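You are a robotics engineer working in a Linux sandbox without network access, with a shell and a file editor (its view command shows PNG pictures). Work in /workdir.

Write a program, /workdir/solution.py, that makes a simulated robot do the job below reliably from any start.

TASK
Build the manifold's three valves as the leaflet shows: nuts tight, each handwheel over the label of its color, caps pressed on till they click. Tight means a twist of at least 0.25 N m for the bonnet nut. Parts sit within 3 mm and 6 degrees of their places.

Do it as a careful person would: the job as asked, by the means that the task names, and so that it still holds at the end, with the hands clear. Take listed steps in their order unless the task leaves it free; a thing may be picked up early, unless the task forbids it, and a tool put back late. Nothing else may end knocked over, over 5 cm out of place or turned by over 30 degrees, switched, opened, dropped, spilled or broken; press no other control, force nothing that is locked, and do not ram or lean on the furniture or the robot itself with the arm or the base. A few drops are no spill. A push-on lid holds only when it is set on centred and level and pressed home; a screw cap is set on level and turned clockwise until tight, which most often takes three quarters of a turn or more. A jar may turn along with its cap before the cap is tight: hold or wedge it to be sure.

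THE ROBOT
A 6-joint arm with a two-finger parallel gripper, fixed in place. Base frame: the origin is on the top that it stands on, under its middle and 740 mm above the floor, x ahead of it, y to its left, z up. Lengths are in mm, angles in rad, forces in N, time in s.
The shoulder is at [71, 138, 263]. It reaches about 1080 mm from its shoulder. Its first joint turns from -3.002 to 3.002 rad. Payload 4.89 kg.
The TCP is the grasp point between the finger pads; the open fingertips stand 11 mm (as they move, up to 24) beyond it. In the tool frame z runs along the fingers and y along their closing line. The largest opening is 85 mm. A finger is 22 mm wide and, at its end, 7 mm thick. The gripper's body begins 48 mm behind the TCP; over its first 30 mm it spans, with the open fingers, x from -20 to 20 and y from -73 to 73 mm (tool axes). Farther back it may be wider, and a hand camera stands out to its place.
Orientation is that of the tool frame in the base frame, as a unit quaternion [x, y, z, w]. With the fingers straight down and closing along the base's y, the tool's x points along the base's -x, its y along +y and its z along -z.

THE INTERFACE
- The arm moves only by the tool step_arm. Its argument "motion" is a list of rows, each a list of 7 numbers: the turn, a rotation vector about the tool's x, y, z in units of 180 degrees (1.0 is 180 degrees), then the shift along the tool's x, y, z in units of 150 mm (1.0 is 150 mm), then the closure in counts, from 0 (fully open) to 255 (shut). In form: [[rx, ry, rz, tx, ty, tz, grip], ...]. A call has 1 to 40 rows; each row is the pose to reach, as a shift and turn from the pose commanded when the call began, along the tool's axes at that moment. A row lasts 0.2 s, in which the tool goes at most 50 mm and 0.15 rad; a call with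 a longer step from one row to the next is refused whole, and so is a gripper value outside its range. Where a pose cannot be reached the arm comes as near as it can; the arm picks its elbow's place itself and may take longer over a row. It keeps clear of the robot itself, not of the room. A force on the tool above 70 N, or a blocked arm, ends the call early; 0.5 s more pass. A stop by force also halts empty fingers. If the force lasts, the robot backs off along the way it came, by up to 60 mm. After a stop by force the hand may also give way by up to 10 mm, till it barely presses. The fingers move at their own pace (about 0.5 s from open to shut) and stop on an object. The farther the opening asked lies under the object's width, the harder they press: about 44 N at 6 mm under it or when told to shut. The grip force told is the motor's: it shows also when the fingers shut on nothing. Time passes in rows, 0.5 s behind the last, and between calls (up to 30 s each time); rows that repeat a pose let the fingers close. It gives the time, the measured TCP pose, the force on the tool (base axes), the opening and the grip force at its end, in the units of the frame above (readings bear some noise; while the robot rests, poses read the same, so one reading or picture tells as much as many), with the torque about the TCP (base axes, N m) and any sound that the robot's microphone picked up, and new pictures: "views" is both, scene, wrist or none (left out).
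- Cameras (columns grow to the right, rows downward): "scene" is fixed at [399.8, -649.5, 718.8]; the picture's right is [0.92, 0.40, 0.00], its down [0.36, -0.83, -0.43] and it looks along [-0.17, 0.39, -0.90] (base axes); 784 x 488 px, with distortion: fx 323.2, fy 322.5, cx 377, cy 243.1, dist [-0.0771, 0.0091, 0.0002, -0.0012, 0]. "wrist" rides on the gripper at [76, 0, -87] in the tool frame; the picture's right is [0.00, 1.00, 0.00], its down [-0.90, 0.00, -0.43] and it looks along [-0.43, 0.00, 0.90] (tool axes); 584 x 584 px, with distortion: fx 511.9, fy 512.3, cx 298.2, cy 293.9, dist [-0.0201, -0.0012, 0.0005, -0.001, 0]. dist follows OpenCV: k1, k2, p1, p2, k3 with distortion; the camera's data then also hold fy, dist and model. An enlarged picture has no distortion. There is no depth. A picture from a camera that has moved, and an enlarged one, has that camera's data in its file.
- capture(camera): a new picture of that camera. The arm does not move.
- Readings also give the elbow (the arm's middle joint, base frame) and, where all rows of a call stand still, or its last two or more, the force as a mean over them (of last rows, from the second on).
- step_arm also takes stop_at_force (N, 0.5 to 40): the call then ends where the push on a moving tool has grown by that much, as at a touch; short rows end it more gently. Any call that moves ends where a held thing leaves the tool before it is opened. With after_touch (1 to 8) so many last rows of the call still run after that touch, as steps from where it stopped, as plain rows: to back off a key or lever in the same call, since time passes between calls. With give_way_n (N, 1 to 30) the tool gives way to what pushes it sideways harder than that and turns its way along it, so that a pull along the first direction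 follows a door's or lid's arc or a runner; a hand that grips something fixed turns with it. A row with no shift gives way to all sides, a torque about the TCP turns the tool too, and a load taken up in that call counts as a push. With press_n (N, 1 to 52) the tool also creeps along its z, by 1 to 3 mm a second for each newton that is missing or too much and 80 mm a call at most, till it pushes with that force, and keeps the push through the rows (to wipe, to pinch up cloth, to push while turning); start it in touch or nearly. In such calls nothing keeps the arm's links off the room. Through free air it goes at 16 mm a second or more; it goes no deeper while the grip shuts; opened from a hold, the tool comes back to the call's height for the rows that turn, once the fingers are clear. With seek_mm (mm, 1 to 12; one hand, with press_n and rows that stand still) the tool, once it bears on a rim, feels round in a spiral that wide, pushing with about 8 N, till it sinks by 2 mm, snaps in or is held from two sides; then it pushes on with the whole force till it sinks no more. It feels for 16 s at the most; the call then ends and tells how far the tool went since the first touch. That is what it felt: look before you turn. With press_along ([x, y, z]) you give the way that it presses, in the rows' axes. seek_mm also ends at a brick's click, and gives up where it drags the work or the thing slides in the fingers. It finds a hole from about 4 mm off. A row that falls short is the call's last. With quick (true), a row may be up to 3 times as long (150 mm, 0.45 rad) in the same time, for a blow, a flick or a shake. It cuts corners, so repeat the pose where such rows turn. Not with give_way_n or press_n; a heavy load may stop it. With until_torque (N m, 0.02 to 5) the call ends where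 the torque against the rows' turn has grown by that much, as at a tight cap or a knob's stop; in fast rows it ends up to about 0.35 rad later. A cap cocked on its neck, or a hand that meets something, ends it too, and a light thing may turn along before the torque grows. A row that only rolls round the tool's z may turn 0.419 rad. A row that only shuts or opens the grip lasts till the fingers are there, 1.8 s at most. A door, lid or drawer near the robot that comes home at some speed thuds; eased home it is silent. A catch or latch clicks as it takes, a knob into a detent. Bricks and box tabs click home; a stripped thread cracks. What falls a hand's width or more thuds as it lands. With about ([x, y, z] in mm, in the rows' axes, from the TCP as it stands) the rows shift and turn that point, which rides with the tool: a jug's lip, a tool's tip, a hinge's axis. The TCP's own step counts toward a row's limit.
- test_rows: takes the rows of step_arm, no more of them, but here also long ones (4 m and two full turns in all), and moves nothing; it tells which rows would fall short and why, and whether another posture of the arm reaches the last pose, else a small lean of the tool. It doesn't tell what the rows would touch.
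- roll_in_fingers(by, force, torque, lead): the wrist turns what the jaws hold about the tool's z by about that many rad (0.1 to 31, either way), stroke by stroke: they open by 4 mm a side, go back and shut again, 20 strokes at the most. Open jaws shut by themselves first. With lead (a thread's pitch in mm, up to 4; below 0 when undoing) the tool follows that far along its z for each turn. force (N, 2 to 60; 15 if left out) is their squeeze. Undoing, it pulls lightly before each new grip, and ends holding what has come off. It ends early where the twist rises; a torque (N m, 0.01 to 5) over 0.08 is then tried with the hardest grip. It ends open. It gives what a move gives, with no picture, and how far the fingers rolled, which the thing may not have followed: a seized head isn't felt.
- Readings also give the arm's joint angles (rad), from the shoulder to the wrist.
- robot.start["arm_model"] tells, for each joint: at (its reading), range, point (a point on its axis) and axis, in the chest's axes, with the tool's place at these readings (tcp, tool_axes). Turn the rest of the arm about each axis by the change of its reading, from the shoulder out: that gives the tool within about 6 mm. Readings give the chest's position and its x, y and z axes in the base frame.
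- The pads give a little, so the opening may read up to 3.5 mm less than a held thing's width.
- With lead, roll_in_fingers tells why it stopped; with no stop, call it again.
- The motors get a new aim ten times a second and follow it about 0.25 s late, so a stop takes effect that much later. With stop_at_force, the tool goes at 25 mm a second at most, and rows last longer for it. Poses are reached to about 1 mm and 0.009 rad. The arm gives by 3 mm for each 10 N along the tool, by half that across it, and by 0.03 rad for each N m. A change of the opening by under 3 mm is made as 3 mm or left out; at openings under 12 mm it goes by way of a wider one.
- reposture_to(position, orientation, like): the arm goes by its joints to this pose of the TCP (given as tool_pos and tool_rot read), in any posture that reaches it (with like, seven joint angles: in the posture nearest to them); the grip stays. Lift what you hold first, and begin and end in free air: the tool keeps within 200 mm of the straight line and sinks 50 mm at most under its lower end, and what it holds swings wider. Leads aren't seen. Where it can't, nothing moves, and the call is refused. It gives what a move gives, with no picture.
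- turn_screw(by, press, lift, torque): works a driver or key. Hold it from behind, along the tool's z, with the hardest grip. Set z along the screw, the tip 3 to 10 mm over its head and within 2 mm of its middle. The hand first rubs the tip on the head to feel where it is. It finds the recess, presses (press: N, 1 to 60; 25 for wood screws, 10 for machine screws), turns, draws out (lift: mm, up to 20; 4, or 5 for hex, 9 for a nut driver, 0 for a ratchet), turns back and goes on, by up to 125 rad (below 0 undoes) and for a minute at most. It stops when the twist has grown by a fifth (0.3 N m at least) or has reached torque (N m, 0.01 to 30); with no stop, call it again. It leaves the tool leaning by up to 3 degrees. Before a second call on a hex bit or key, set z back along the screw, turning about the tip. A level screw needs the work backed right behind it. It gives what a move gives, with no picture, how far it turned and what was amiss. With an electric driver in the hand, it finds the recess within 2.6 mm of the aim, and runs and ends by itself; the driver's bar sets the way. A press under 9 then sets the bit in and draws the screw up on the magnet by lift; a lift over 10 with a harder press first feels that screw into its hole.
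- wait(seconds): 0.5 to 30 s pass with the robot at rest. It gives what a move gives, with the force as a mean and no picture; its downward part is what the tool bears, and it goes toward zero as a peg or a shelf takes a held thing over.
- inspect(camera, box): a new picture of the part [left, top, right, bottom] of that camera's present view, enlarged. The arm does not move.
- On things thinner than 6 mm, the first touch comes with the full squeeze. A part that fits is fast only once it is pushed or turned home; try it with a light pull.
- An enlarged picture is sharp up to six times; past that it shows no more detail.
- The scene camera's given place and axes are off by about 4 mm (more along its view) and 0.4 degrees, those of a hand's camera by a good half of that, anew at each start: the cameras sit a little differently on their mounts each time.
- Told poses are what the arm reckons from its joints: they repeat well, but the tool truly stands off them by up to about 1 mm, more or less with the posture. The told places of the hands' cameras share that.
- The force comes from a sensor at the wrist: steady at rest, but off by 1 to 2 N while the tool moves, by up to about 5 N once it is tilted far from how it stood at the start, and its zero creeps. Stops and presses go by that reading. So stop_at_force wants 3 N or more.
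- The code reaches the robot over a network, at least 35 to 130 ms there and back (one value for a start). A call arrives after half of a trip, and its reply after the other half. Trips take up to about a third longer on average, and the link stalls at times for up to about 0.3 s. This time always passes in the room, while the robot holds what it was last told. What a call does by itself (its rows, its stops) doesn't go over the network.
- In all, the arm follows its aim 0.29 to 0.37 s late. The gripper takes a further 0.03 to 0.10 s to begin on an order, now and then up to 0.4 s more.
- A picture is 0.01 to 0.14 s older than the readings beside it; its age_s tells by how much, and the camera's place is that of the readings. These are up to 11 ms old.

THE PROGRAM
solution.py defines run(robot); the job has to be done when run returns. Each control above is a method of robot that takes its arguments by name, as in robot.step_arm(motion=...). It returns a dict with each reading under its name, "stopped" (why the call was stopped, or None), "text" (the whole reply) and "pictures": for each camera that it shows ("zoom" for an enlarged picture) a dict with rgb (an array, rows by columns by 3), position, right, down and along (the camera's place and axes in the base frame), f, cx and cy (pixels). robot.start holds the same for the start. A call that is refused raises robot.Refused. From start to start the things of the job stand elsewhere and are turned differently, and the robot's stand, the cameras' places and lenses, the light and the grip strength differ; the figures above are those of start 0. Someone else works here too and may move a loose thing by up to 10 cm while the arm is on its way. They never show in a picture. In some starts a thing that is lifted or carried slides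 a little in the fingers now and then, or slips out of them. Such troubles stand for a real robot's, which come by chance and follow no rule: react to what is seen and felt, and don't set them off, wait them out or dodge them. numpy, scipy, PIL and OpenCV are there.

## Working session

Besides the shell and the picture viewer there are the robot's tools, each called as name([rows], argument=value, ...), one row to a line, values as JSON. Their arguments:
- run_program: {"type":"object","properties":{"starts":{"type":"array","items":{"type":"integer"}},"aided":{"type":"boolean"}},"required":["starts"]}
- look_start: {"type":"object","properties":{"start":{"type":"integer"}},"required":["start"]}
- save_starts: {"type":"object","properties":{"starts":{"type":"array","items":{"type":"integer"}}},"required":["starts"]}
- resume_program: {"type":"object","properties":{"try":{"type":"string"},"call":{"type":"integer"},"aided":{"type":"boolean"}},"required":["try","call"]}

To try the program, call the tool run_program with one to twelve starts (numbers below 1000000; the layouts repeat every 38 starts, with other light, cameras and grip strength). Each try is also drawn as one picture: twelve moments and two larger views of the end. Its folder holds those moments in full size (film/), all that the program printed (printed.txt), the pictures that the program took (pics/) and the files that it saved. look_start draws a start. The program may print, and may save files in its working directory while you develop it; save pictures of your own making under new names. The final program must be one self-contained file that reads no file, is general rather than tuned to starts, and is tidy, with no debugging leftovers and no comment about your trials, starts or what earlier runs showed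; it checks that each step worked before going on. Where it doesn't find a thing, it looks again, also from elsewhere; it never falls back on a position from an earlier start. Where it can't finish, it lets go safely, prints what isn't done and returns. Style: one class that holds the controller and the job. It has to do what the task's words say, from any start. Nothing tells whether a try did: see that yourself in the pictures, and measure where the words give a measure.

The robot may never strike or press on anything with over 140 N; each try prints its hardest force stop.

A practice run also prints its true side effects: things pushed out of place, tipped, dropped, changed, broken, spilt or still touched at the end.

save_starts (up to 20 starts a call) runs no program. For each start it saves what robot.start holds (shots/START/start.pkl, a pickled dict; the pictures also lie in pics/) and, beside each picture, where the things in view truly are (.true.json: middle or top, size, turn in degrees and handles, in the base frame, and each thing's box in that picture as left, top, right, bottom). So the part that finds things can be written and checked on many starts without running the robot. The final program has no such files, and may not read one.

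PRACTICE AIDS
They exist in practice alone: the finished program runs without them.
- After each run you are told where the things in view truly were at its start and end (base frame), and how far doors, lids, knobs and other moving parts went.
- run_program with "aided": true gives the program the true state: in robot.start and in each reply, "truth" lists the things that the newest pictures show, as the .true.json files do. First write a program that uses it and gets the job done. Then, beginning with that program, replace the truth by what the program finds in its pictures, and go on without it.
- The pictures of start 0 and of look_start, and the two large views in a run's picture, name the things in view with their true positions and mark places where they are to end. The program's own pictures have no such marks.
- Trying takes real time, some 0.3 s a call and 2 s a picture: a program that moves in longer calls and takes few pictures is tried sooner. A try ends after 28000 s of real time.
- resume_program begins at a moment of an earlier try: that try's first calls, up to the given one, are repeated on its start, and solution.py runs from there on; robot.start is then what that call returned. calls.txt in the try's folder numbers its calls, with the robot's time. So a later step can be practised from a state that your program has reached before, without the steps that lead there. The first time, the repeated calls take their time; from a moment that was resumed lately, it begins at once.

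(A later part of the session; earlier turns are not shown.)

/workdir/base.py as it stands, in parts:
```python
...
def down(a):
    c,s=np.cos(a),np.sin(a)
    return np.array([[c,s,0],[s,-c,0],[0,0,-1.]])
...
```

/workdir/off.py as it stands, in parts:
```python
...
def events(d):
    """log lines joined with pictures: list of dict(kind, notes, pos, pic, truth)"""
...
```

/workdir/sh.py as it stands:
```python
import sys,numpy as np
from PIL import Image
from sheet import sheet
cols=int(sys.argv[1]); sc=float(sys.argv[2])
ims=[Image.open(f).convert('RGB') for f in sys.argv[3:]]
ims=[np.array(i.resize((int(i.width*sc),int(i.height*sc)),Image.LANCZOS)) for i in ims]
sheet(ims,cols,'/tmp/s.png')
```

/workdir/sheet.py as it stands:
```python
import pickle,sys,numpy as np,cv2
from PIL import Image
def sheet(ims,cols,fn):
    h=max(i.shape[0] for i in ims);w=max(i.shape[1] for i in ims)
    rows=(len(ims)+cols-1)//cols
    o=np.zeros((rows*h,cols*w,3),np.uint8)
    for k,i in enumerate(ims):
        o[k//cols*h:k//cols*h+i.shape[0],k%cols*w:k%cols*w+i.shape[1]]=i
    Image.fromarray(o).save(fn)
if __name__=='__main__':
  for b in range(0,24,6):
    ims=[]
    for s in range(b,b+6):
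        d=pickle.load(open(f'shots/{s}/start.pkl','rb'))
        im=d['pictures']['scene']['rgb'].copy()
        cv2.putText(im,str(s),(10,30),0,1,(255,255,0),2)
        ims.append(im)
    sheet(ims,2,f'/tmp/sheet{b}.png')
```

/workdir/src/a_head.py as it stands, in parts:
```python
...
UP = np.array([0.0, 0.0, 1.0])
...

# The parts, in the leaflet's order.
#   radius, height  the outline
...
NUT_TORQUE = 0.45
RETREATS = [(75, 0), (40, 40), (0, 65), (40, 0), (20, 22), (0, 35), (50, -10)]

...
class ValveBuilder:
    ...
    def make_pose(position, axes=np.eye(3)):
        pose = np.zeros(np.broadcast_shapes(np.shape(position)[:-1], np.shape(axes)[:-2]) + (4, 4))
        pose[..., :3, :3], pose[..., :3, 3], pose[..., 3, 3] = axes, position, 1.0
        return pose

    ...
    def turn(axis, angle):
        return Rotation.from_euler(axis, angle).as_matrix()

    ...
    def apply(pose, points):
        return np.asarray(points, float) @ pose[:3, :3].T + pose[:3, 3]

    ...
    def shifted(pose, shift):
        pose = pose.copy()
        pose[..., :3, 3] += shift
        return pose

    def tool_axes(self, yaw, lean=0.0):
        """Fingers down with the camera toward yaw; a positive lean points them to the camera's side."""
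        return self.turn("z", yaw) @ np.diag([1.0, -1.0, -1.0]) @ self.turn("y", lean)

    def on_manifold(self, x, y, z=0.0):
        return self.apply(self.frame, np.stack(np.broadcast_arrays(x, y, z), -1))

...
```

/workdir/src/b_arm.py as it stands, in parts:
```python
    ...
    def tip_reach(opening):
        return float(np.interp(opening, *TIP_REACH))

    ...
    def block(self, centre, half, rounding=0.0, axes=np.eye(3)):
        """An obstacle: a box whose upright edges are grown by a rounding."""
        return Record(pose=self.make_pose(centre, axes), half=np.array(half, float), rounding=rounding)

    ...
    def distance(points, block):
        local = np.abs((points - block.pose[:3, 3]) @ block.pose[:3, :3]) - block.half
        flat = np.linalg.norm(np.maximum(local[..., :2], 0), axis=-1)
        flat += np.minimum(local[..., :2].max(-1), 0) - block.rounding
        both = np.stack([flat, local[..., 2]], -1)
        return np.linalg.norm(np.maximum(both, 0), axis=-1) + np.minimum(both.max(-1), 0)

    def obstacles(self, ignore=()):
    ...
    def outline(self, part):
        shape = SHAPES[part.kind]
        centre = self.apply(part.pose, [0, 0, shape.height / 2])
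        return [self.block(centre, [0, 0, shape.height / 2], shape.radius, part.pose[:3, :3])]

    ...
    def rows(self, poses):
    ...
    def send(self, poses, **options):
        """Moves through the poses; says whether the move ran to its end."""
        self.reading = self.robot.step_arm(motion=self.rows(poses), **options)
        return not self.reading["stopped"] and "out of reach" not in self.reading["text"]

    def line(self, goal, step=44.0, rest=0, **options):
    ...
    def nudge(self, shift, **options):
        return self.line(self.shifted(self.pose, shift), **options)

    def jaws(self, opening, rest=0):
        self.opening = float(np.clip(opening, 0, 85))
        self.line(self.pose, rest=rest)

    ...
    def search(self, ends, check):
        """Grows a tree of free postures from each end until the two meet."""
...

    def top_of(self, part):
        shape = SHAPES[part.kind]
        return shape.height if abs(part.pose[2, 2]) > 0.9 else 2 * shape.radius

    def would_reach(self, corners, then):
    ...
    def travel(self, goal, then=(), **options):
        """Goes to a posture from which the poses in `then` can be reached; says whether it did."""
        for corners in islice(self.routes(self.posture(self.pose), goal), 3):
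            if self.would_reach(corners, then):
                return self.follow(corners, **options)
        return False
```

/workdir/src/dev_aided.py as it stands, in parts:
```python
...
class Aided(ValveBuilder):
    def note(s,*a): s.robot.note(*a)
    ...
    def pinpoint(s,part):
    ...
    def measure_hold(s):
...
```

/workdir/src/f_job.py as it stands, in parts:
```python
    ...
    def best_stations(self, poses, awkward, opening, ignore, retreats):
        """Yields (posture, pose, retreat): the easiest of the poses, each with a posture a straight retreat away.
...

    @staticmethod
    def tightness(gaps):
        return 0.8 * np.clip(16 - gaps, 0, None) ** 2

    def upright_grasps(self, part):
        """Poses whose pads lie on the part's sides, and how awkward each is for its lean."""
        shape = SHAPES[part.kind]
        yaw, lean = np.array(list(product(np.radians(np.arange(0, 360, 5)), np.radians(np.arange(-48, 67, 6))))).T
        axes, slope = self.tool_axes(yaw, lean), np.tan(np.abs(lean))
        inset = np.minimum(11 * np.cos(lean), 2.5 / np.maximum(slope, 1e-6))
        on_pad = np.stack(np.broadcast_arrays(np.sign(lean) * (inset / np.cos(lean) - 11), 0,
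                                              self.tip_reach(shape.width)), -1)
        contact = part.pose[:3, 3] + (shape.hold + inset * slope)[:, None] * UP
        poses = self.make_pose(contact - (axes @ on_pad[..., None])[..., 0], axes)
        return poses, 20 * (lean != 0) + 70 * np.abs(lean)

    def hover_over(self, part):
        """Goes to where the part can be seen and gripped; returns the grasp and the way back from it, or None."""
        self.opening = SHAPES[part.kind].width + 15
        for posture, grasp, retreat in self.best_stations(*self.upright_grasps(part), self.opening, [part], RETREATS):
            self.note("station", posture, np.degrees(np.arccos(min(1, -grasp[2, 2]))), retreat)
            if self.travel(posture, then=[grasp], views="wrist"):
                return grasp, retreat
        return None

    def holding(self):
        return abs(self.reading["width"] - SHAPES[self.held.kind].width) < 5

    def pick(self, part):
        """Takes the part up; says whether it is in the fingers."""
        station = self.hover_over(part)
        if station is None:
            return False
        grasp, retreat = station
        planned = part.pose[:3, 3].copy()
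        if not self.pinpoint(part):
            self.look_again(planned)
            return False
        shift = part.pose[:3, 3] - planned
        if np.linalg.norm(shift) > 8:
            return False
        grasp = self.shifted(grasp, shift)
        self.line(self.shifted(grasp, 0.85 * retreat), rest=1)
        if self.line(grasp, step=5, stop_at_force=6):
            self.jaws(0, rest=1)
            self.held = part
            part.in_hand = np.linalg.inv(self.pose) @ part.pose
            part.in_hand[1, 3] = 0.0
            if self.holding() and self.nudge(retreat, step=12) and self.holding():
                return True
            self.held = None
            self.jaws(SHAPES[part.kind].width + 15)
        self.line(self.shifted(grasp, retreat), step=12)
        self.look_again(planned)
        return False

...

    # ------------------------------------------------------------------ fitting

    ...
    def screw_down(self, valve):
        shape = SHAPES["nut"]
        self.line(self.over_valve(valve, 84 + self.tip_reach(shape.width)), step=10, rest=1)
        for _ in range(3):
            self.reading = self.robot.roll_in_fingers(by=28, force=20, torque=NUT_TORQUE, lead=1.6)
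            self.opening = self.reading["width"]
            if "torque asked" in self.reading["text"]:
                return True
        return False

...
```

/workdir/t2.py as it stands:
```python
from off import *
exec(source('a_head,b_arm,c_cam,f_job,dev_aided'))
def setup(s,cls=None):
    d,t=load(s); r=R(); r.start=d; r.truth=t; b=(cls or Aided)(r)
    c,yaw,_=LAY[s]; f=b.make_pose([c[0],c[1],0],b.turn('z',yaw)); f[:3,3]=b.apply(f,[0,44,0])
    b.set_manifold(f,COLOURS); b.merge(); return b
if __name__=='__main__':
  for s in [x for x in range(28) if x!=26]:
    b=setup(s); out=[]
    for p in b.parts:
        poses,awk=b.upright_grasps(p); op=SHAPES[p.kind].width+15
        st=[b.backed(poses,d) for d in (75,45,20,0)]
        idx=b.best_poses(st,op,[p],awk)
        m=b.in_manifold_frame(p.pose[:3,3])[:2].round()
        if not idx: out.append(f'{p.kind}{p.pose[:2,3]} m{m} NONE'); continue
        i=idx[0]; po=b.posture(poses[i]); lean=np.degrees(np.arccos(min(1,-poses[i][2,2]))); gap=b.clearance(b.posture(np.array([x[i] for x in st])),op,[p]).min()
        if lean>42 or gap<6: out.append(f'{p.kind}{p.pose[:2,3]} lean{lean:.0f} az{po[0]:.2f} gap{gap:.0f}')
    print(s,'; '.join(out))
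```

```bash
cd /workdir && awk '/^19[0-9] /{p=1} /^205 /{p=0} p&&/^#/' runs/018_start1/log.txt | cut -c1-200;  awk '/^257 /{p=1} /^272 /{p=0} p&&/^#/' runs/018_start1/log.txt | cut -c1-200; awk '$1>=191&&$1<=198' runs/018_start1/log.txt | cut -c1-130; python3 - <<'E'
from off import *
ev=events('runs/018_start1')
f=[e['fn'] for e in ev if e['i'] in (199,262,271)]
print(f)
for e in ev:
    if e['i'] in (199,262,271): print([(t['name'],t['centre'],t['tilt']) for t in e['truth'] if t['centre'][2]>60 and 'leaf' not in t['name']])
os.system('python3 sh.py 3 0.8 '+' '.join(f))
E
```

```text
# hover cover [-0.128, 0.99, -0.006, -0.052]
# hold cover [-0.58, 0.0, 25.08] [-0.131, 0.99, -0.011, -0.053]
# true hold [('chrome cover', [0.1, 0.2, -0.2], 0)]
# touch [0.67, -0.52, 74.1]
# hold wheel [-0.71, 0.0, 23.96] [0.344, 0.938, 0.016, -0.05]
# true hold [('blue handwheel', [-0.7, 0.2, -0.3], 54)]
# touch [1.79, -1.35, 134.69]
# pressed [2.5, -2.54, 133.38]
# touch [3.27, -3.42, 131.18]
# pressed [4.4, -4.32, 123.1]
# touch [4.4, -4.32, 123.1]
# pressed [5.09, -3.39, 123.57]
# TROUBLE wheel 52.0
191 inspect {'camera': 'wrist', 'box': [180, 151, 419, 390]}  2.44 times; it has an f, cx and cy of its own
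192 step_arm {'motion': 2} 538.2 [34.2, -524.9, 88.4] [-0.6, 0.4, 0.1] [-0.07, -0.08, 0.03] 63.2 0.1 
193 step_arm {'motion': 13, 'stop_at_force': 6} 541.6 [28.1, -527.8, 25.0] [0.3, 0.1, 0.0] [-0.03, 0.05, 0.02] 63.2 0.2 
194 step_arm {'motion': 2} 543.6 [28.1, -527.9, 25.0] [0.1, 0.2, 0.1] [-0.05, 0.02, 0.02] 47.1 29.2 
195 step_arm {'motion': 7} 545.7 [36.1, -525.7, 99.4] [-0.1, -0.1, -0.4] [-0.01, -0.01, 0.0] 47.1 28.6 
196 test_rows {'motion': 8}  every row is in reach
197 step_arm {'motion': 12} 549.0 [264.0, -614.5, 178.1] [-0.3, 0.2, -0.4] [-0.05, -0.02, 0.03] 47.1 28.7 
198 step_arm {'motion': 2} 550.1 [263.9, -614.5, 178.2] [-0.2, 0.4, -0.4] [-0.08, -0.01, 0.03] 47.1 27.8 
['runs/018_start1/pics/234_zoom.png', 'runs/018_start1/pics/300_zoom.png', 'runs/018_start1/pics/310_zoom.png']
[('valve cartridge', [127.0, -481.0, 98.0], 0), ('valve cartridge', [262.0, -616.0, 98.0], 0), ('chrome cover', [262.0, -615.0, 164.0], 0), ('valve cartridge', [194.0, -548.0, 98.0], 0), ('bonnet nut', [262.0, -615.0, 84.0], 0), ('bonnet nut', [194.0, -548.0, 84.0], 0), ('bonnet nut', [127.0, -481.0, 84.0], 0)]
[('valve cartridge', [127.0, -481.0, 98.0], 0), ('chrome cover', [194.0, -548.0, 85.0], 0), ('blue handwheel', [261.0, -615.0, 159.0], 54), ('valve cartridge', [262.0, -616.0, 98.0], 0), ('chrome cover', [261.0, -616.0, 85.0], 0), ('valve cartridge', [194.0, -548.0, 98.0], 0), ('chrome cover', [127.0, -481.0, 85.0], 0), ('bonnet nut', [262.0, -615.0, 84.0], 0), ('bonnet nut', [194.0, -548.0, 84.0], 0), ('bonnet nut', [127.0, -481.0, 84.0], 0)]
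[('valve cartridge', [127.0, -481.0, 98.0], 0), ('chrome cover', [194.0, -548.0, 85.0], 0), ('blue handwheel', [266.0, -618.0, 131.0], 43), ('valve cartridge', [262.0, -616.0, 98.0], 0), ('chrome cover', [261.0, -616.0, 85.0], 0), ('valve cartridge', [194.0, -548.0, 98.0], 0), ('chrome cover', [127.0, -481.0, 85.0], 0), ('bonnet nut', [262.0, -615.0, 84.0], 0), ('bonnet nut', [194.0, -548.0, 84.0], 0), ('bonnet nut', [127.0, -481.0, 84.0], 0)]
```

View /tmp/s.png

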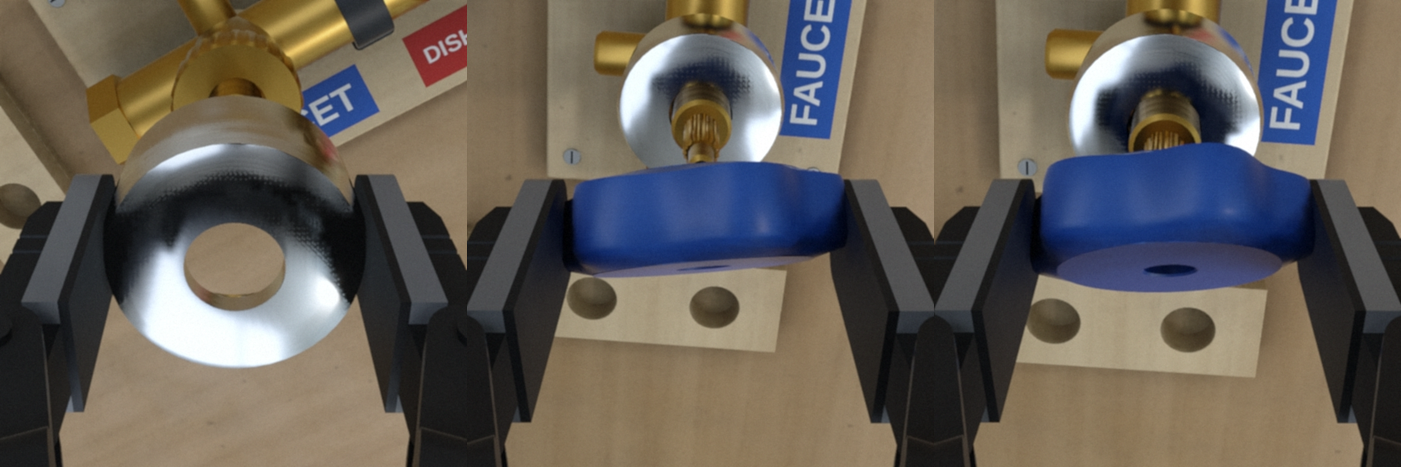

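```bash
cd /workdir && python3 - <<'E'
import glob,re,ast,numpy as np
from collections import defaultdict
D=defaultdict(list)
for d in sorted(glob.glob('runs/01[78]_start*')):
    w=None;f=None
    for l in open(d+'/log.txt'):
        m=re.search(r'\} [\d.]+ (\[.*?\]) \[.*?\] \[.*?\] ([\d.]+) ([\d.]+)',l)
        if m: w=float(m.group(2)); f=float(m.group(3))
        if l.startswith('# station'): lean=float(l.split(']')[1].split()[0])
        if l.startswith('# hold'): kind=l.split()[2]; ww=w; ff=f
        if l.startswith('# true hold'):
            t=ast.literal_eval(l[12:]); D[kind].append('%d°:%.1f/%dN%s'%(lean,ww,ff,' t%d'%t[0][2] if t and t[0][2]>1 else ''))
for k in ('cover','wheel'): print(k,' '.join(D[k]))
for k in ('cartridge','nut','cap'): print(k,' '.join(x for x in D[k] if 't' in x or not x.startswith('0')))
E
```

```text
cover 0°:48.3/43N 18°:48.3/43N 0°:46.7/44N 0°:48.3/31N 0°:46.7/30N 0°:48.3/30N 6°:47.1/27N 0°:47.1/28N 24°:47.1/28N 0°:47.2/36N 18°:48.0/38N 24°:47.3/34N 18°:47.1/42N 24°:48.3/43N 0°:46.7/43N 12°:48.3/29N 0°:47.1/30N 0°:48.3/30N 0°:47.3/35N 0°:47.3/35N 18°:48.4/35N 0°:47.1/38N 18°:47.7/38N 0°:47.1/39N 0°:48.0/35N 6°:48.0/35N 0°:48.5/34N 0°:47.2/38N 6°:48.1/38N 24°:46.8/38N 0°:46.8/32N 0°:48.3/32N 0°:48.3/32N
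wheel 0°:52.5/44N 0°:52.8/42N 0°:52.5/44N 0°:52.5/31N 12°:51.2/30N 0°:52.8/31N 6°:52.4/26N t54 0°:52.9/28N 0°:52.0/28N 0°:52.9/28N 0°:52.8/39N 18°:52.4/38N 0°:52.7/35N 0°:52.4/34N 0°:51.7/34N 0°:52.4/43N 0°:51.3/43N 18°:52.0/43N 0°:51.3/29N 0°:52.9/29N 12°:51.3/29N 0°:51.5/35N 0°:52.5/35N 0°:52.8/35N 6°:52.8/39N 6°:52.8/38N 0°:52.1/38N 0°:52.1/34N 0°:52.8/34N 0°:52.1/34N 0°:51.7/38N 0°:51.2/38N 12°:52.5/39N 0°:51.7/31N 0°:51.7/32N 24°:52.1/32N
cartridge 18°:16.1/28N 12°:15.7/43N 18°:16.1/28N 24°:15.6/38N 6°:15.6/34N
nut 12°:38.7/43N 12°:38.7/30N 12°:38.9/28N 24°:38.9/38N 6°:38.9/32N
cap 18°:18.0/39N 12°:17.7/35N 6°:17.9/35N 18°:18.1/38N
```

```bash
cd /workdir && sed -n 200,204p runs/018_start1/calls.txt | cut -c1-100; cat > src/r_x.py <<'E'

def run(robot):
    z=[0]*6
    def show(t,r): print(t,r['tool_pos'],r['force'],r['moment'],r['width'],r['stopped'],[(x['centre'],x['tilt']) for x in r.get('truth') or [] if 'cover' in x['name'] and x['centre'][2]>50])
    robot.inspect(camera='wrist',box=[117,213,479,575])
    r=robot.wait(seconds=0.5); show('wait',r)
    for w in (49,52,55,58,63):
        r=robot.step_arm(motion=[z+[255*(1-w/85)]],views='wrist'); show(w,r)
E
cp src/r_x.py solution.py
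```

```text
200 551.3 s step_arm
201 552.4 s step_arm
202 557.4 s step_arm
203 558.0 s step_arm
204 559.8 s step_arm
```

resume_program(try="018_start1", call=202, aided=true)

```text
start 1: the program ran to its end; ended at 567 s after 7 calls; force stops 0; side effects: none; picture: runs/019_start1/film.png
truly, at the start (base frame, mm): valve cartridge middle [392.0, -895.0, 32.0], turned 63.0 degrees; chrome cover middle [325.0, -357.0, 11.0], turned 128.0 degrees; blue handwheel middle [64.0, -414.0, 8.0], turned 44.0 degrees; valve cartridge middle [376.0, -759.0, 32.0], turned 48.0 degrees; chrome cover middle [26.0, -528.0, 11.0], turned -147.0 degrees; red handwheel middle [-239.0, -526.0, 8.0], turned -105.0 degrees; valve cartridge middle [459.0, -508.0, 32.0], turned 153.0 degrees; chrome cover middle [7.0, -349.0, 11.0], turned 62.0 degrees; green handwheel middle [163.0, -270.0, 8.0], turned -137.0 degrees; bonnet nut middle [119.0, -641.0, 8.0], turned -33.0 degrees; stem cap middle [177.0, -675.0, 8.0], turned -177.0 degrees; bonnet nut middle [490.0, -728.0, 8.0], turned -38.0 degrees; stem cap middle [262.0, -407.0, 8.0], turned 150.0 degrees; bonnet nut middle [499.0, -830.0, 8.0], turned 20.0 degrees; stem cap middle [235.0, -459.0, 8.0], turned 177.0 degrees
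truly, at the end (base frame, mm): valve cartridge middle [127.0, -481.0, 98.0], turned 43.0 degrees; blue handwheel middle [64.0, -414.0, 8.0], turned 44.0 degrees; valve cartridge middle [262.0, -616.0, 98.0], turned 38.0 degrees; chrome cover middle [261.0, -615.0, 85.0], turned 179.0 degrees; red handwheel middle [-239.0, -526.0, 8.0], turned -105.0 degrees; chrome cover middle [7.0, -349.0, 11.0], turned 62.0 degrees; green handwheel middle [163.0, -270.0, 8.0], turned -137.0 degrees; bonnet nut middle [262.0, -615.0, 84.0], turned -39.0 degrees; stem cap middle [177.0, -675.0, 8.0], turned -177.0 degrees; bonnet nut middle [194.0, -548.0, 84.0], turned -70.0 degrees; bonnet nut middle [127.0, -481.0, 84.0], turned -14.0 degrees; cartridge holder middle [318.0, -728.0, 9.0], turned 135.0 degrees; leaflet middle [18.0, -743.0, 133.0], turned 135.0 degrees
wait [259.1, -612.2, 105.8] [8.3, -5.7, 15.5] [-0.02, -0.22, -0.03] 60.7 None [([261.0, -615.0, 85.0], 0)]
49 [261.0, -615.0, 112.7] [2.4, -5.9, 13.5] [0.08, -0.17, -0.02] 52.4 None [([261.0, -615.0, 86.0], 4)]
52 [261.0, -616.3, 114.6] [-0.7, 0.3, 0.3] [-0.05, -0.09, 0.02] 52.4 None [([261.0, -615.0, 85.0], 0)]
55 [261.0, -616.3, 114.6] [-0.8, 0.2, 0.0] [-0.04, -0.1, 0.02] 55.7 None [([261.0, -615.0, 85.0], 0)]
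58 [261.0, -616.3, 114.5] [-0.7, 0.4, 0.4] [-0.06, -0.1, 0.02] 58.4 None [([261.0, -615.0, 85.0], 0)]
63 [261.0, -616.3, 114.5] [-1.2, 0.3, 0.5] [-0.05, -0.17, 0.02] 63.7 None [([261.0, -615.0, 85.0], 0)]
```

```bash
cd /workdir && cat runs/019_start1/calls.txt | tail -9; ls runs/019_start1/pics/*.png | head -4;  python3 sh.py 2 0.9 $(ls runs/019_start1/pics/*.png | grep -v 000_ | head -2)
```

```text
201 552.4 s step_arm
202 557.4 s step_arm
203 557.4 s inspect
204 559.0 s wait
205 561.4 s step_arm
206 563.8 s step_arm
207 564.7 s step_arm
208 565.7 s step_arm
209 566.8 s step_arm
runs/019_start1/pics/240_zoom.png
runs/019_start1/pics/242_wrist.png
runs/019_start1/pics/243_wrist.png
runs/019_start1/pics/244_wrist.png
```

View /tmp/s.png

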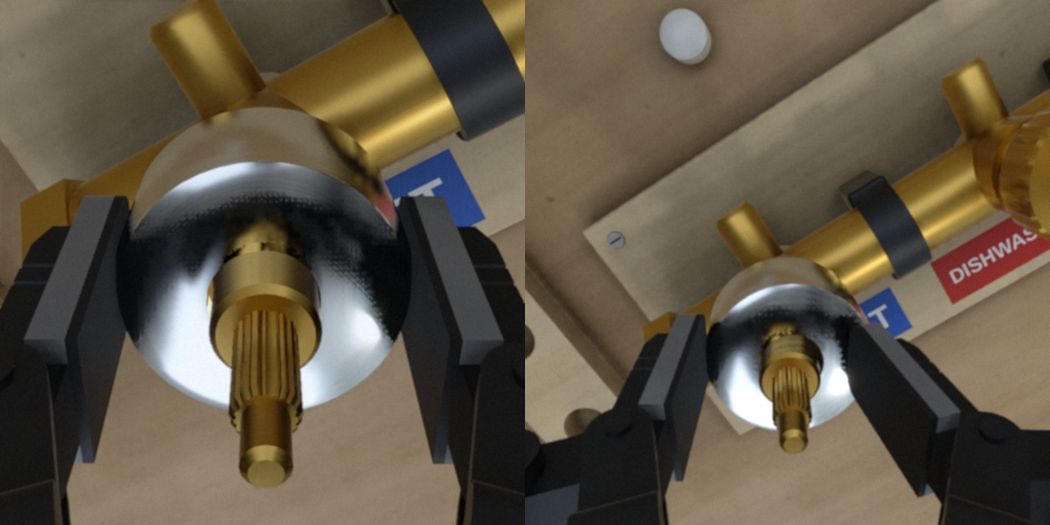

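```bash
cd /workdir && cat > solution.py <<'E'
import numpy as np
from scipy.spatial.transform import Rotation as R
def run(robot):
    def show(t,r): print(t,r['time_s'],r['tool_pos'],r['force'],r['width'],r['stopped'],[(x['centre'],x['tilt']) for x in r.get('truth') or [] if 'cover' in x['name'] and x['centre'][2]>50 and r.get('pictures')])
    r=robot.wait(seconds=8); show('wait',r)
    r=robot.step_arm(motion=[[0]*6+[255]],views='wrist'); show('look',r)
    A=R.from_quat(r['tool_rot']).as_matrix(); d=A.T@(np.array([264.2,-615.0,98.0])-r['tool_pos'])
    r=robot.step_arm(motion=[[0,0,0,*(d*k/21/150),255] for k in range(1,22)],stop_at_force=5); show('down',r)
    for i in range(4):
        r=robot.step_arm(motion=[[0]*6+[255]],views='wrist'); show(i,r)
E
```

```text
(no output)
```

resume_program(try="018_start1", call=201, aided=true)

```text
start 1: the program ran to its end; ended at 571 s after 7 calls; force stops 0; side effects: valve cover1 is still touched; picture: runs/020_start1/film.png
truly, at the start (base frame, mm): valve cartridge middle [392.0, -895.0, 32.0], turned 63.0 degrees; chrome cover middle [325.0, -357.0, 11.0], turned 128.0 degrees; blue handwheel middle [64.0, -414.0, 8.0], turned 44.0 degrees; valve cartridge middle [376.0, -759.0, 32.0], turned 48.0 degrees; chrome cover middle [26.0, -528.0, 11.0], turned -147.0 degrees; red handwheel middle [-239.0, -526.0, 8.0], turned -105.0 degrees; valve cartridge middle [459.0, -508.0, 32.0], turned 153.0 degrees; chrome cover middle [7.0, -349.0, 11.0], turned 62.0 degrees; green handwheel middle [163.0, -270.0, 8.0], turned -137.0 degrees; bonnet nut middle [119.0, -641.0, 8.0], turned -33.0 degrees; stem cap middle [177.0, -675.0, 8.0], turned -177.0 degrees; bonnet nut middle [490.0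, -728.0, 8.0], turned -38.0 degrees; stem cap middle [262.0, -407.0, 8.0], turned 150.0 degrees; bonnet nut middle [499.0, -830.0, 8.0], turned 20.0 degrees; stem cap middle [235.0, -459.0, 8.0], turned 177.0 degrees
truly, at the end (base frame, mm): valve cartridge middle [127.0, -481.0, 98.0], turned 43.0 degrees; blue handwheel middle [64.0, -414.0, 8.0], turned 44.0 degrees; valve cartridge middle [262.0, -616.0, 98.0], turned 38.0 degrees; chrome cover middle [263.0, -616.0, 85.0], turned -148.0 degrees; red handwheel middle [-239.0, -526.0, 8.0], turned -105.0 degrees; chrome cover middle [7.0, -349.0, 11.0], turned 62.0 degrees; green handwheel middle [163.0, -270.0, 8.0], turned -137.0 degrees; bonnet nut middle [262.0, -615.0, 84.0], turned -23.0 degrees; stem cap middle [177.0, -675.0, 8.0], turned -177.0 degrees; bonnet nut middle [194.0, -548.0, 84.0], turned -70.0 degrees; bonnet nut middle [127.0, -481.0, 84.0], turned -14.0 degrees; cartridge holder middle [318.0, -728.0, 9.0], turned 135.0 degrees; leaflet middle [18.0, -743.0, 133.0], turned 135.0 degrees
wait 561.0 [263.8, -614.7, 158.6] [-0.7, 0.5, -0.3] 47.1 None []
look 561.9 [263.8, -614.7, 158.6] [-0.4, 0.5, -0.1] 47.1 None [([262.0, -615.0, 145.0], 0)]
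down 566.9 [264.5, -615.1, 99.2] [-1.5, 0.9, 2.8] 47.1 None []
0 567.8 [264.5, -615.1, 99.2] [-0.9, 1.0, 2.8] 47.1 None [([263.0, -616.0, 85.0], 0)]
1 568.8 [264.5, -615.1, 99.2] [-1.1, 0.7, 3.1] 47.1 None [([263.0, -616.0, 85.0], 0)]
2 569.7 [264.5, -615.1, 99.2] [-1.4, 0.6, 2.7] 47.1 None [([263.0, -616.0, 85.0], 0)]
3 570.6 [264.5, -615.1, 99.2] [-0.9, 0.6, 3.0] 47.1 None [([263.0, -616.0, 85.0], 0)]
```

```bash
cd /workdir && python3 - <<'E'
from off import *
ev=events('runs/018_start1')
for e in ev:
    if 195<e['i']<215: print(e['i'],[(t['name'][:8],t['centre'],t['yaw'],t['tilt']) for t in e['truth'] if t['centre'][2]>60 and t['centre'][0]>250 and 'leaf' not in t['name']])
E
grep -c . runs/018_start1/log.txt; grep -h -B1 "left the tool" runs/018_start*/log.txt | cut -c1-125 | grep -v '^--' | grep -v test_rows; grep -h "left the tool" runs/018_start*/log.txt | grep -o "stopped in row [0-9]*" | tr '\n' ' '
```

```text
199 [('valve ca', [262.0, -616.0, 98.0], 38.0, 0), ('chrome c', [262.0, -615.0, 164.0], -148.0, 0), ('bonnet n', [262.0, -615.0, 84.0], -23.0, 0)]
209 [('valve ca', [262.0, -616.0, 98.0], 38.0, 0), ('chrome c', [261.0, -616.0, 85.0], 168.0, 0), ('bonnet n', [262.0, -615.0, 84.0], -38.0, 0)]
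211 [('valve ca', [262.0, -616.0, 98.0], 38.0, 0), ('chrome c', [261.0, -616.0, 85.0], 168.0, 0), ('bonnet n', [262.0, -615.0, 84.0], -38.0, 0)]
212 [('valve ca', [262.0, -616.0, 98.0], 38.0, 0), ('chrome c', [261.0, -616.0, 85.0], 168.0, 0), ('bonnet n', [262.0, -615.0, 84.0], -38.0, 0)]
572
309 step_arm {'motion': 18} 725.9 [196.2, -399.3, 109.1] [-2.4, 0.6, 0.8] [-0.12, -0.33, 0.08] 52.0 28.7 stops so far: 1, the
310 step_arm {'motion': 7} 727.9 [368.7, -469.9, 84.5] [-3.5, 1.8, 1.1] [-0.22, -0.43, 0.22] 0.0 17.1 stops so far: 1, the ha
82 step_arm {'motion': 9} 118.1 [102.0, -526.9, 189.8] [-0.6, 0.2, 0.1] [-0.04, -0.1, 0.0] 0.0 27.8 heard: thud|stopped in ro
192 step_arm {'motion': 18} 482.9 [295.3, -564.2, 323.9] [-0.5, 6.4, -1.0] [-0.02, -0.21, -0.97] 48.0 38.6 
193 step_arm {'motion': 18} 484.4 [300.0, -517.6, 311.6] [-0.8, 6.5, -1.2] [-0.07, -0.3, -0.98] 0.0 28.8 heard: thud|stopped 
389 step_arm {'motion': 2} 860.5 [429.0, -467.3, 27.8] [-1.0, 0.6, 0.3] [-0.1, -0.12, 0.0] 17.7 35.8 
390 step_arm {'motion': 7} 862.5 [429.1, -467.2, 99.0] [-1.0, 0.4, 0.0] [-0.07, -0.13, 0.0] 0.0 28.2 stopped in row 7: the he
147 step_arm {'motion': 2} 284.6 [437.6, -738.2, 24.8] [-0.4, 0.2, -1.0] [-0.06, -0.06, 0.0] 38.4 34.3 
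148 step_arm {'motion': 7} 286.4 [437.7, -738.2, 90.8] [0.6, -0.2, -1.2] [0.02, 0.09, -0.03] 0.0 27.0 stopped in row 7: the h
161 step_arm {'motion': 2} 302.5 [443.0, -732.0, 25.5] [0.5, 0.5, 1.2] [0.01, 0.01, 0.0] 38.9 35.0 
162 step_arm {'motion': 7} 304.1 [443.2, -732.2, 75.3] [0.1, -0.3, -1.4] [0.04, 0.02, -0.03] 0.0 26.1 stopped in row 5: the h
228 step_arm {'motion': 2} 577.0 [53.8, -432.5, 25.2] [-0.6, -0.2, 0.4] [0.04, -0.03, 0.01] 47.2 38.8 
229 step_arm {'motion': 7} 578.4 [55.5, -436.8, 71.8] [-0.2, 0.2, 0.0] [-0.01, 0.0, -0.04] 0.0 28.7 stopped in row 5: the hel
323 step_arm {'motion': 10} 722.9 [250.6, -596.4, 189.7] [-0.2, -0.1, 0.4] [0.03, 0.02, -0.01] 0.0 22.0 heard: thud|stopped i
stopped in row 7 stopped in row 4 stopped in row 5 stopped in row 7 stopped in row 7 stopped in row 5 stopped in row 5 stopped in row 7 
```

```bash
cd /workdir && cp -r src src_v1 && python3 - <<'E'
s=open('src/a_head.py').read()
a=s.index("# The parts, in the leaflet's order."); b=s.index("NUT_TORQUE")
s=s[:a]+'''# The parts, in the leaflet's order. Heights on a part count from its foot.
#   profile         its section, as (radius, height) corners
#   width, band     what the pads close on, and between which heights
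#   hold            the fingertips stay over this height when it is upright
#   tips            let go at up to this tilt, it settles upright
#   entry, on, seat height of its foot where it first meets the valve, where it stays by itself, and at home
#   push            the most that it is pushed with while in the fingers
#   span            the opening for pressing it from above
SHAPES = {
    "cartridge": Record(profile=[(0, 0), (10, 0), (10, 18), (13, 18), (13, 22), (8, 22), (8, 40), (4.5, 40), (4.5, 56),
                                 (3, 56), (3, 64), (0, 64)],
                        width=16.0, band=(22, 40), hold=23.0, tips=0.06, entry=84.0, on=76.0, seat=66.0, push=45, span=0.0),
    "nut": Record(profile=[(15, 0), (19.5, 0), (19.5, 16), (8.75, 16), (8.75, 12), (15, 12)],
                  width=39.0, band=(0, 16), hold=2.5, tips=0.5, entry=130.0, on=85.0, seat=76.0, push=10, span=22.0),
    "cover": Record(profile=[(22, 0), (24.5, 0), (24.5, 14), (8.75, 22), (8.75, 19), (22, 13)],
                    width=48.0, band=(0, 14), hold=2.5, tips=0.5, entry=130.0, on=79.0, seat=74.0, push=10, span=22.0),
    "wheel": Record(profile=[(5, 0), (26.5, 0), (26.5, 16), (5, 16)],
                    width=52.5, band=(0, 16), hold=2.5, tips=0.5, entry=130.0, on=116.0, seat=106.0, push=14, span=22.0),
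    "cap": Record(profile=[(3, 0), (9, 0), (9, 13), (7, 16), (0, 16), (0, 8), (3, 8)],
                  width=18.0, band=(0, 13), hold=3.5, tips=0.25, entry=130.0, on=126.0, seat=122.0, push=14, span=0.0),
}
for _shape in SHAPES.values():
    _shape.profile = np.array(_shape.profile, float)
    _shape.radius, _shape.height = _shape.profile.max(0)
'''+s[b:]
s=s.replace("RETREATS =","LEANS = np.radians(np.arange(-48, 67, 6))  # the hand's lean over the bench; below 0 the camera is underneath\nRETREATS =")
s=s.replace("        self.held = None\n","        self.held = None\n        self.heard = \"\"\n")
open('src/a_head.py','w').write(s)
s=open('src/b_arm.py').read()
s=s.replace('''        self.reading = self.robot.step_arm(motion=self.rows(poses), **options)
''','''        self.reading = self.robot.step_arm(motion=self.rows(poses), **options)
        self.heard += "".join(line for line in self.reading["text"].splitlines() if line.startswith("heard"))
''')
s=s.replace('''    def top_of(self, part):
        shape = SHAPES[part.kind]
        return shape.height if abs(part.pose[2, 2]) > 0.9 else 2 * shape.radius
''','''    @staticmethod
    def depth(kind, upright):
        """How far a part reaches below its foot when its axis has this upward component."""
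        radius, height = SHAPES[kind].profile.T
        upright = np.asarray(upright)[..., None]
        return (radius * np.sqrt(np.clip(1 - upright ** 2, 0, 1)) - height * upright).max(-1)

    def top_of(self, part):
        return part.pose[2, 3] + self.depth(part.kind, -part.pose[2, 2])

    @staticmethod
    def middle(part):
        return part.pose[:3, 3] + part.pose[:3, 2] * SHAPES[part.kind].height / 2
''')
s=s.replace('''        centre = self.apply(part.pose, [0, 0, shape.height / 2])
        return [self.block(centre, [0, 0''','''        return [self.block(self.middle(part), [0, 0''')
open('src/b_arm.py','w').write(s)

s=open('src/f_job.py').read()
head=s[:s.index("    def upright_grasps")]
open('src/f_job.py','w').write(head+'''    @staticmethod
    def rest_costs(kind, swing):
        """For a part swung that far in the fingers, how good each of LEANS is for setting it down.

        Upright is best. An overturned part gets there by way of its side.
        """
        tilt = np.abs(np.angle(np.exp(1j * (np.asarray(swing)[..., None] - LEANS))))
        cost = np.select([tilt <= SHAPES[kind].tips, np.abs(tilt - 1.53) < 0.06, tilt > np.pi - 0.2],
                         [80 * tilt, 150.0, 400.0], np.inf)
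        return cost + 30 * np.abs(LEANS) + 200 * np.clip(np.abs(LEANS - 0.15) - 0.85, 0, None), tilt

    def grasps(self, part):
        """Poses whose pads lie well on the part's sides, clear of what it rests on, and how awkward each is."""
        shape = SHAPES[part.kind]
        spin, swing = np.array(list(product(np.radians(np.arange(0, 360, 5)), np.radians(np.arange(-180, 180, 6))))).T
        axes = part.pose[:3, :3] @ self.tool_axes(spin, swing)
        usable = (axes[:, 2, 2] < -np.cos(1.17)) & (np.abs(axes[:, 2, 1]) < 0.45)
        axes, swing = axes[usable], swing[usable]
        across, deep = np.array(list(product(np.arange(-10, 10.1, 1), np.arange(0, 16.1, 0.5)))).T
        sin, cos = np.sin(swing)[:, None], np.cos(swing)[:, None]
        middle, half = np.mean(shape.band), np.ptp(shape.band) / 2
        covered = sum((np.abs(across + along * sin) < 10.5) & (deep + along * cos > 0)
                      for along in np.linspace(-half, half, 15)) * half / 7.5

        def lowest_tip(up):
            return -across * up[:, :1] + deep * up[:, 2:] - 11 * np.abs(up[:, :1]) - shape.width / 2 * np.abs(up[:, 1:2])

        grip = self.apply(part.pose, [0, 0, middle])
        over_floor = grip[2] - part.pose[2, 3] + self.depth(part.kind, part.pose[2, 2]) + lowest_tip(axes[:, 2])
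        over_hold = middle + lowest_tip(np.c_[sin, 0 * sin, -cos]) - shape.hold
        sticks_out = np.clip(-over_hold, 0, None) * (5.0 if shape.band[0] else 0.7 * (cos > -0.3))
        merit = np.where(over_floor >= 2.4, covered - sticks_out - 0.15 * np.abs(across) - 0.02 * deep, -99)
        best = merit.argmax(1)
        on_pad = np.c_[across[best], 0 * best, self.tip_reach(shape.width) - deep[best]]
        poses = self.make_pose(grip - (axes @ on_pad[..., None])[..., 0], axes)
        lean, merit = np.arccos(np.clip(-axes[:, 2, 2], -1, 1)), merit.max(1)
        awkward = (20 * (lean > 0.05) + 55 * lean + 150 * np.abs(axes[:, 2, 1]) + 8 * np.clip(7 - merit, 0, None)
                   + self.rest_costs(part.kind, swing)[0].min(1))
        good = (merit > 1) & np.isfinite(awkward)
        return poses[good], awkward[good]

    def hover_over(self, part):
        """Goes to where the part can be seen and gripped; returns the grasp and the way back from it, or None."""
        self.opening = SHAPES[part.kind].width + 15
        for posture, grasp, retreat in self.best_stations(*self.grasps(part), self.opening, [part], RETREATS):
            self.note("station", posture, np.degrees(np.arccos(min(1, -grasp[2, 2]))), retreat)
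            if self.travel(posture, then=[grasp], views="wrist"):
                return grasp, retreat
        return None

    def holding(self):
        return self.held is not None and abs(self.reading["width"] - SHAPES[self.held.kind].width) < 6

    def swing(self):
        """How far the held part's axis is turned away from the fingers, about their closing line."""
        return np.arctan2(self.held.in_hand[0, 2], -self.held.in_hand[2, 2])

    def pick(self, part):
        """Takes the part up; says whether it is in the fingers."""
        station = self.hover_over(part)
        if station is None:
            part.misses += 3
            return False
        grasp, retreat = station
        planned = part.pose
        if not self.pinpoint(part):
            self.look_for(part)
            return False
        grasp = part.pose @ np.linalg.inv(planned) @ grasp
        if np.linalg.norm(grasp[:3, 3] - station[0][:3, 3]) > 8 or planned[:3, 2] @ part.pose[:3, 2] < 0.98:
            return False
        self.line(self.shifted(grasp, 0.85 * retreat), rest=1)
        if not self.line(grasp, step=5, stop_at_force=6):
            part.misses += 1
            self.line(self.shifted(grasp, retreat), step=12)
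            return False
        self.jaws(0, rest=1)
        self.held = part
        part.in_hand = np.linalg.inv(self.pose) @ part.pose
        part.in_hand[1, 3] -= self.apply(part.in_hand, [0, 0, np.mean(SHAPES[part.kind].band)])[1]
        if not self.holding():
            self.let_go()
        self.line(self.shifted(grasp, retreat), step=12)
        return self.holding()

    def let_go(self):
        part = self.held
        self.jaws(SHAPES[part.kind].width + 15)
        part.pose, self.held = self.pose @ part.in_hand, None

    def set_down(self):
        """Sets the held part on a free spot of the bench, as nearly upright as its hold allows."""
        part, shape = self.held, SHAPES[self.held.kind]
        costs = self.rest_costs(part.kind, self.swing())[0]
        leans = np.flatnonzero(costs < costs.min() + 60)
        spots = self.free_spots()
        spot, lean, yaw = np.array(list(product(range(len(spots)), leans, range(0, 360, 15)))).T
        axes = self.tool_axes(np.radians(yaw), LEANS[lean])
        placed = self.make_pose([0, 0, 0], axes) @ part.in_hand
        tips = self.tip_reach(shape.width) * axes[:, 2, 2] - 11 * np.abs(axes[:, 2, 0])
        lowest = np.minimum(placed[:, 2, 3] - self.depth(part.kind, placed[:, 2, 2]), tips - 1)
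        poses = self.make_pose(spots[spot] - np.c_[placed[:, :2, 3], lowest], axes)
        for posture, pose, retreat in self.best_stations(poses, costs[lean] + 3 * spot, shape.width + 15, [part], [(0, 60)]):
            arrived = self.travel(posture, then=[pose])
            if not self.holding():
                return
            if arrived:
                swing = self.swing()
                if self.measure_hold() and abs(self.swing() - swing) < max(0.07, shape.tips / 3):
                    self.line(self.shifted(pose, 16 * UP), step=15)
                    self.line(self.shifted(pose, -8 * UP), step=3, stop_at_force=4)
                    self.let_go()
                    self.nudge(retreat, step=15)
                    self.look_for(part)
                return

    def free_spots(self):
        """Points of the bench in front of the manifold with nothing near, the handiest first."""
        spots = self.on_manifold(*np.array(list(product(np.arange(-240, 241, 30), np.arange(-220, -119, 25)))).T)
        room = np.min([self.distance(spots + 8 * UP, block) for block in self.obstacles()], 0)
        reach = np.linalg.norm((spots - self.base)[:, :2], axis=1)
        cost = np.clip(90 - room, 0, None) + 0.1 * np.abs(reach - 560)
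        return spots[np.argsort(cost)[:8]]

'''+s[s.index("    # ------------------------------------------------------------------ fitting"):])
E
cat > t6.py <<'E'
from t2 import *
b=setup(2)
for kind in SHAPES:
  for tilt in (0,104 if kind=='cartridge' else 90,180):
    if kind=='cartridge' and tilt==180: continue
    pose=b.make_pose([400,-500,0],b.turn('y',np.radians(tilt))); pose[2,3]=b.depth(kind,pose[2,2])
    p=Record(kind=kind,pose=pose); P,A=b.grasps(p); out=[]
    for i in np.argsort(A)[[0,len(A)//20]]:
        h=np.linalg.inv(P[i])@pose; c=b.apply(h,[0,0,np.mean(SHAPES[kind].band)])
        out.append('awk%.0f lean%.0f swing%.0f x%.0f deep%.1f'%(A[i],np.degrees(np.arctan2(P[i][2,0],-P[i][2,2])),np.degrees(np.arctan2(h[0,2],-h[2,2])),c[0],b.tip_reach(SHAPES[kind].width)-c[2]))
    print(kind,tilt,len(P),out)
E
python3 t6.py
```

```text
cartridge 0 1656 ['awk0 lean0 swing0 x0 deep8.0', 'awk29 lean-6 swing-6 x0 deep6.5']
cartridge 104 380 ['awk120 lean-44 swing60 x-1 deep-0.0', 'awk181 lean62 swing-42 x-3 deep0.0']
nut 0 1656 ['awk0 lean0 swing0 x0 deep5.0', 'awk29 lean-6 swing-6 x5 deep5.0']
nut 90 490 ['awk83 lean-36 swing54 x-4 deep5.0', 'awk101 lean30 swing-60 x3 deep4.5']
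nut 180 1656 ['awk233 lean-36 swing144 x7 deep4.0', 'awk235 lean-42 swing138 x7 deep3.5']
cover 0 1656 ['awk0 lean0 swing0 x0 deep4.5', 'awk29 lean-6 swing-6 x6 deep4.0']
cover 90 490 ['awk83 lean-36 swing54 x-4 deep4.5', 'awk101 lean30 swing-60 x4 deep4.0']
cover 180 1656 ['awk233 lean-36 swing144 x0 deep6.0', 'awk235 lean-42 swing138 x-0 deep5.5']
wheel 0 1656 ['awk0 lean0 swing0 x0 deep5.0', 'awk29 lean-6 swing-6 x5 deep5.0']
wheel 90 490 ['awk83 lean-36 swing54 x-4 deep5.0', 'awk101 lean30 swing-60 x3 deep4.5']
wheel 180 1656 ['awk233 lean-36 swing144 x7 deep4.0', 'awk235 lean-42 swing138 x7 deep3.5']
cap 0 1656 ['awk0 lean0 swing0 x0 deep4.0', 'awk29 lean-6 swing-6 x1 deep3.0']
cap 90 406 ['awk95 lean-18 swing72 x-4 deep2.0', 'awk129 lean42 swing-48 x-4 deep2.5']
cap 180 1656 ['awk233 lean-36 swing144 x6 deep5.0', 'awk235 lean-42 swing138 x6 deep5.0']
```

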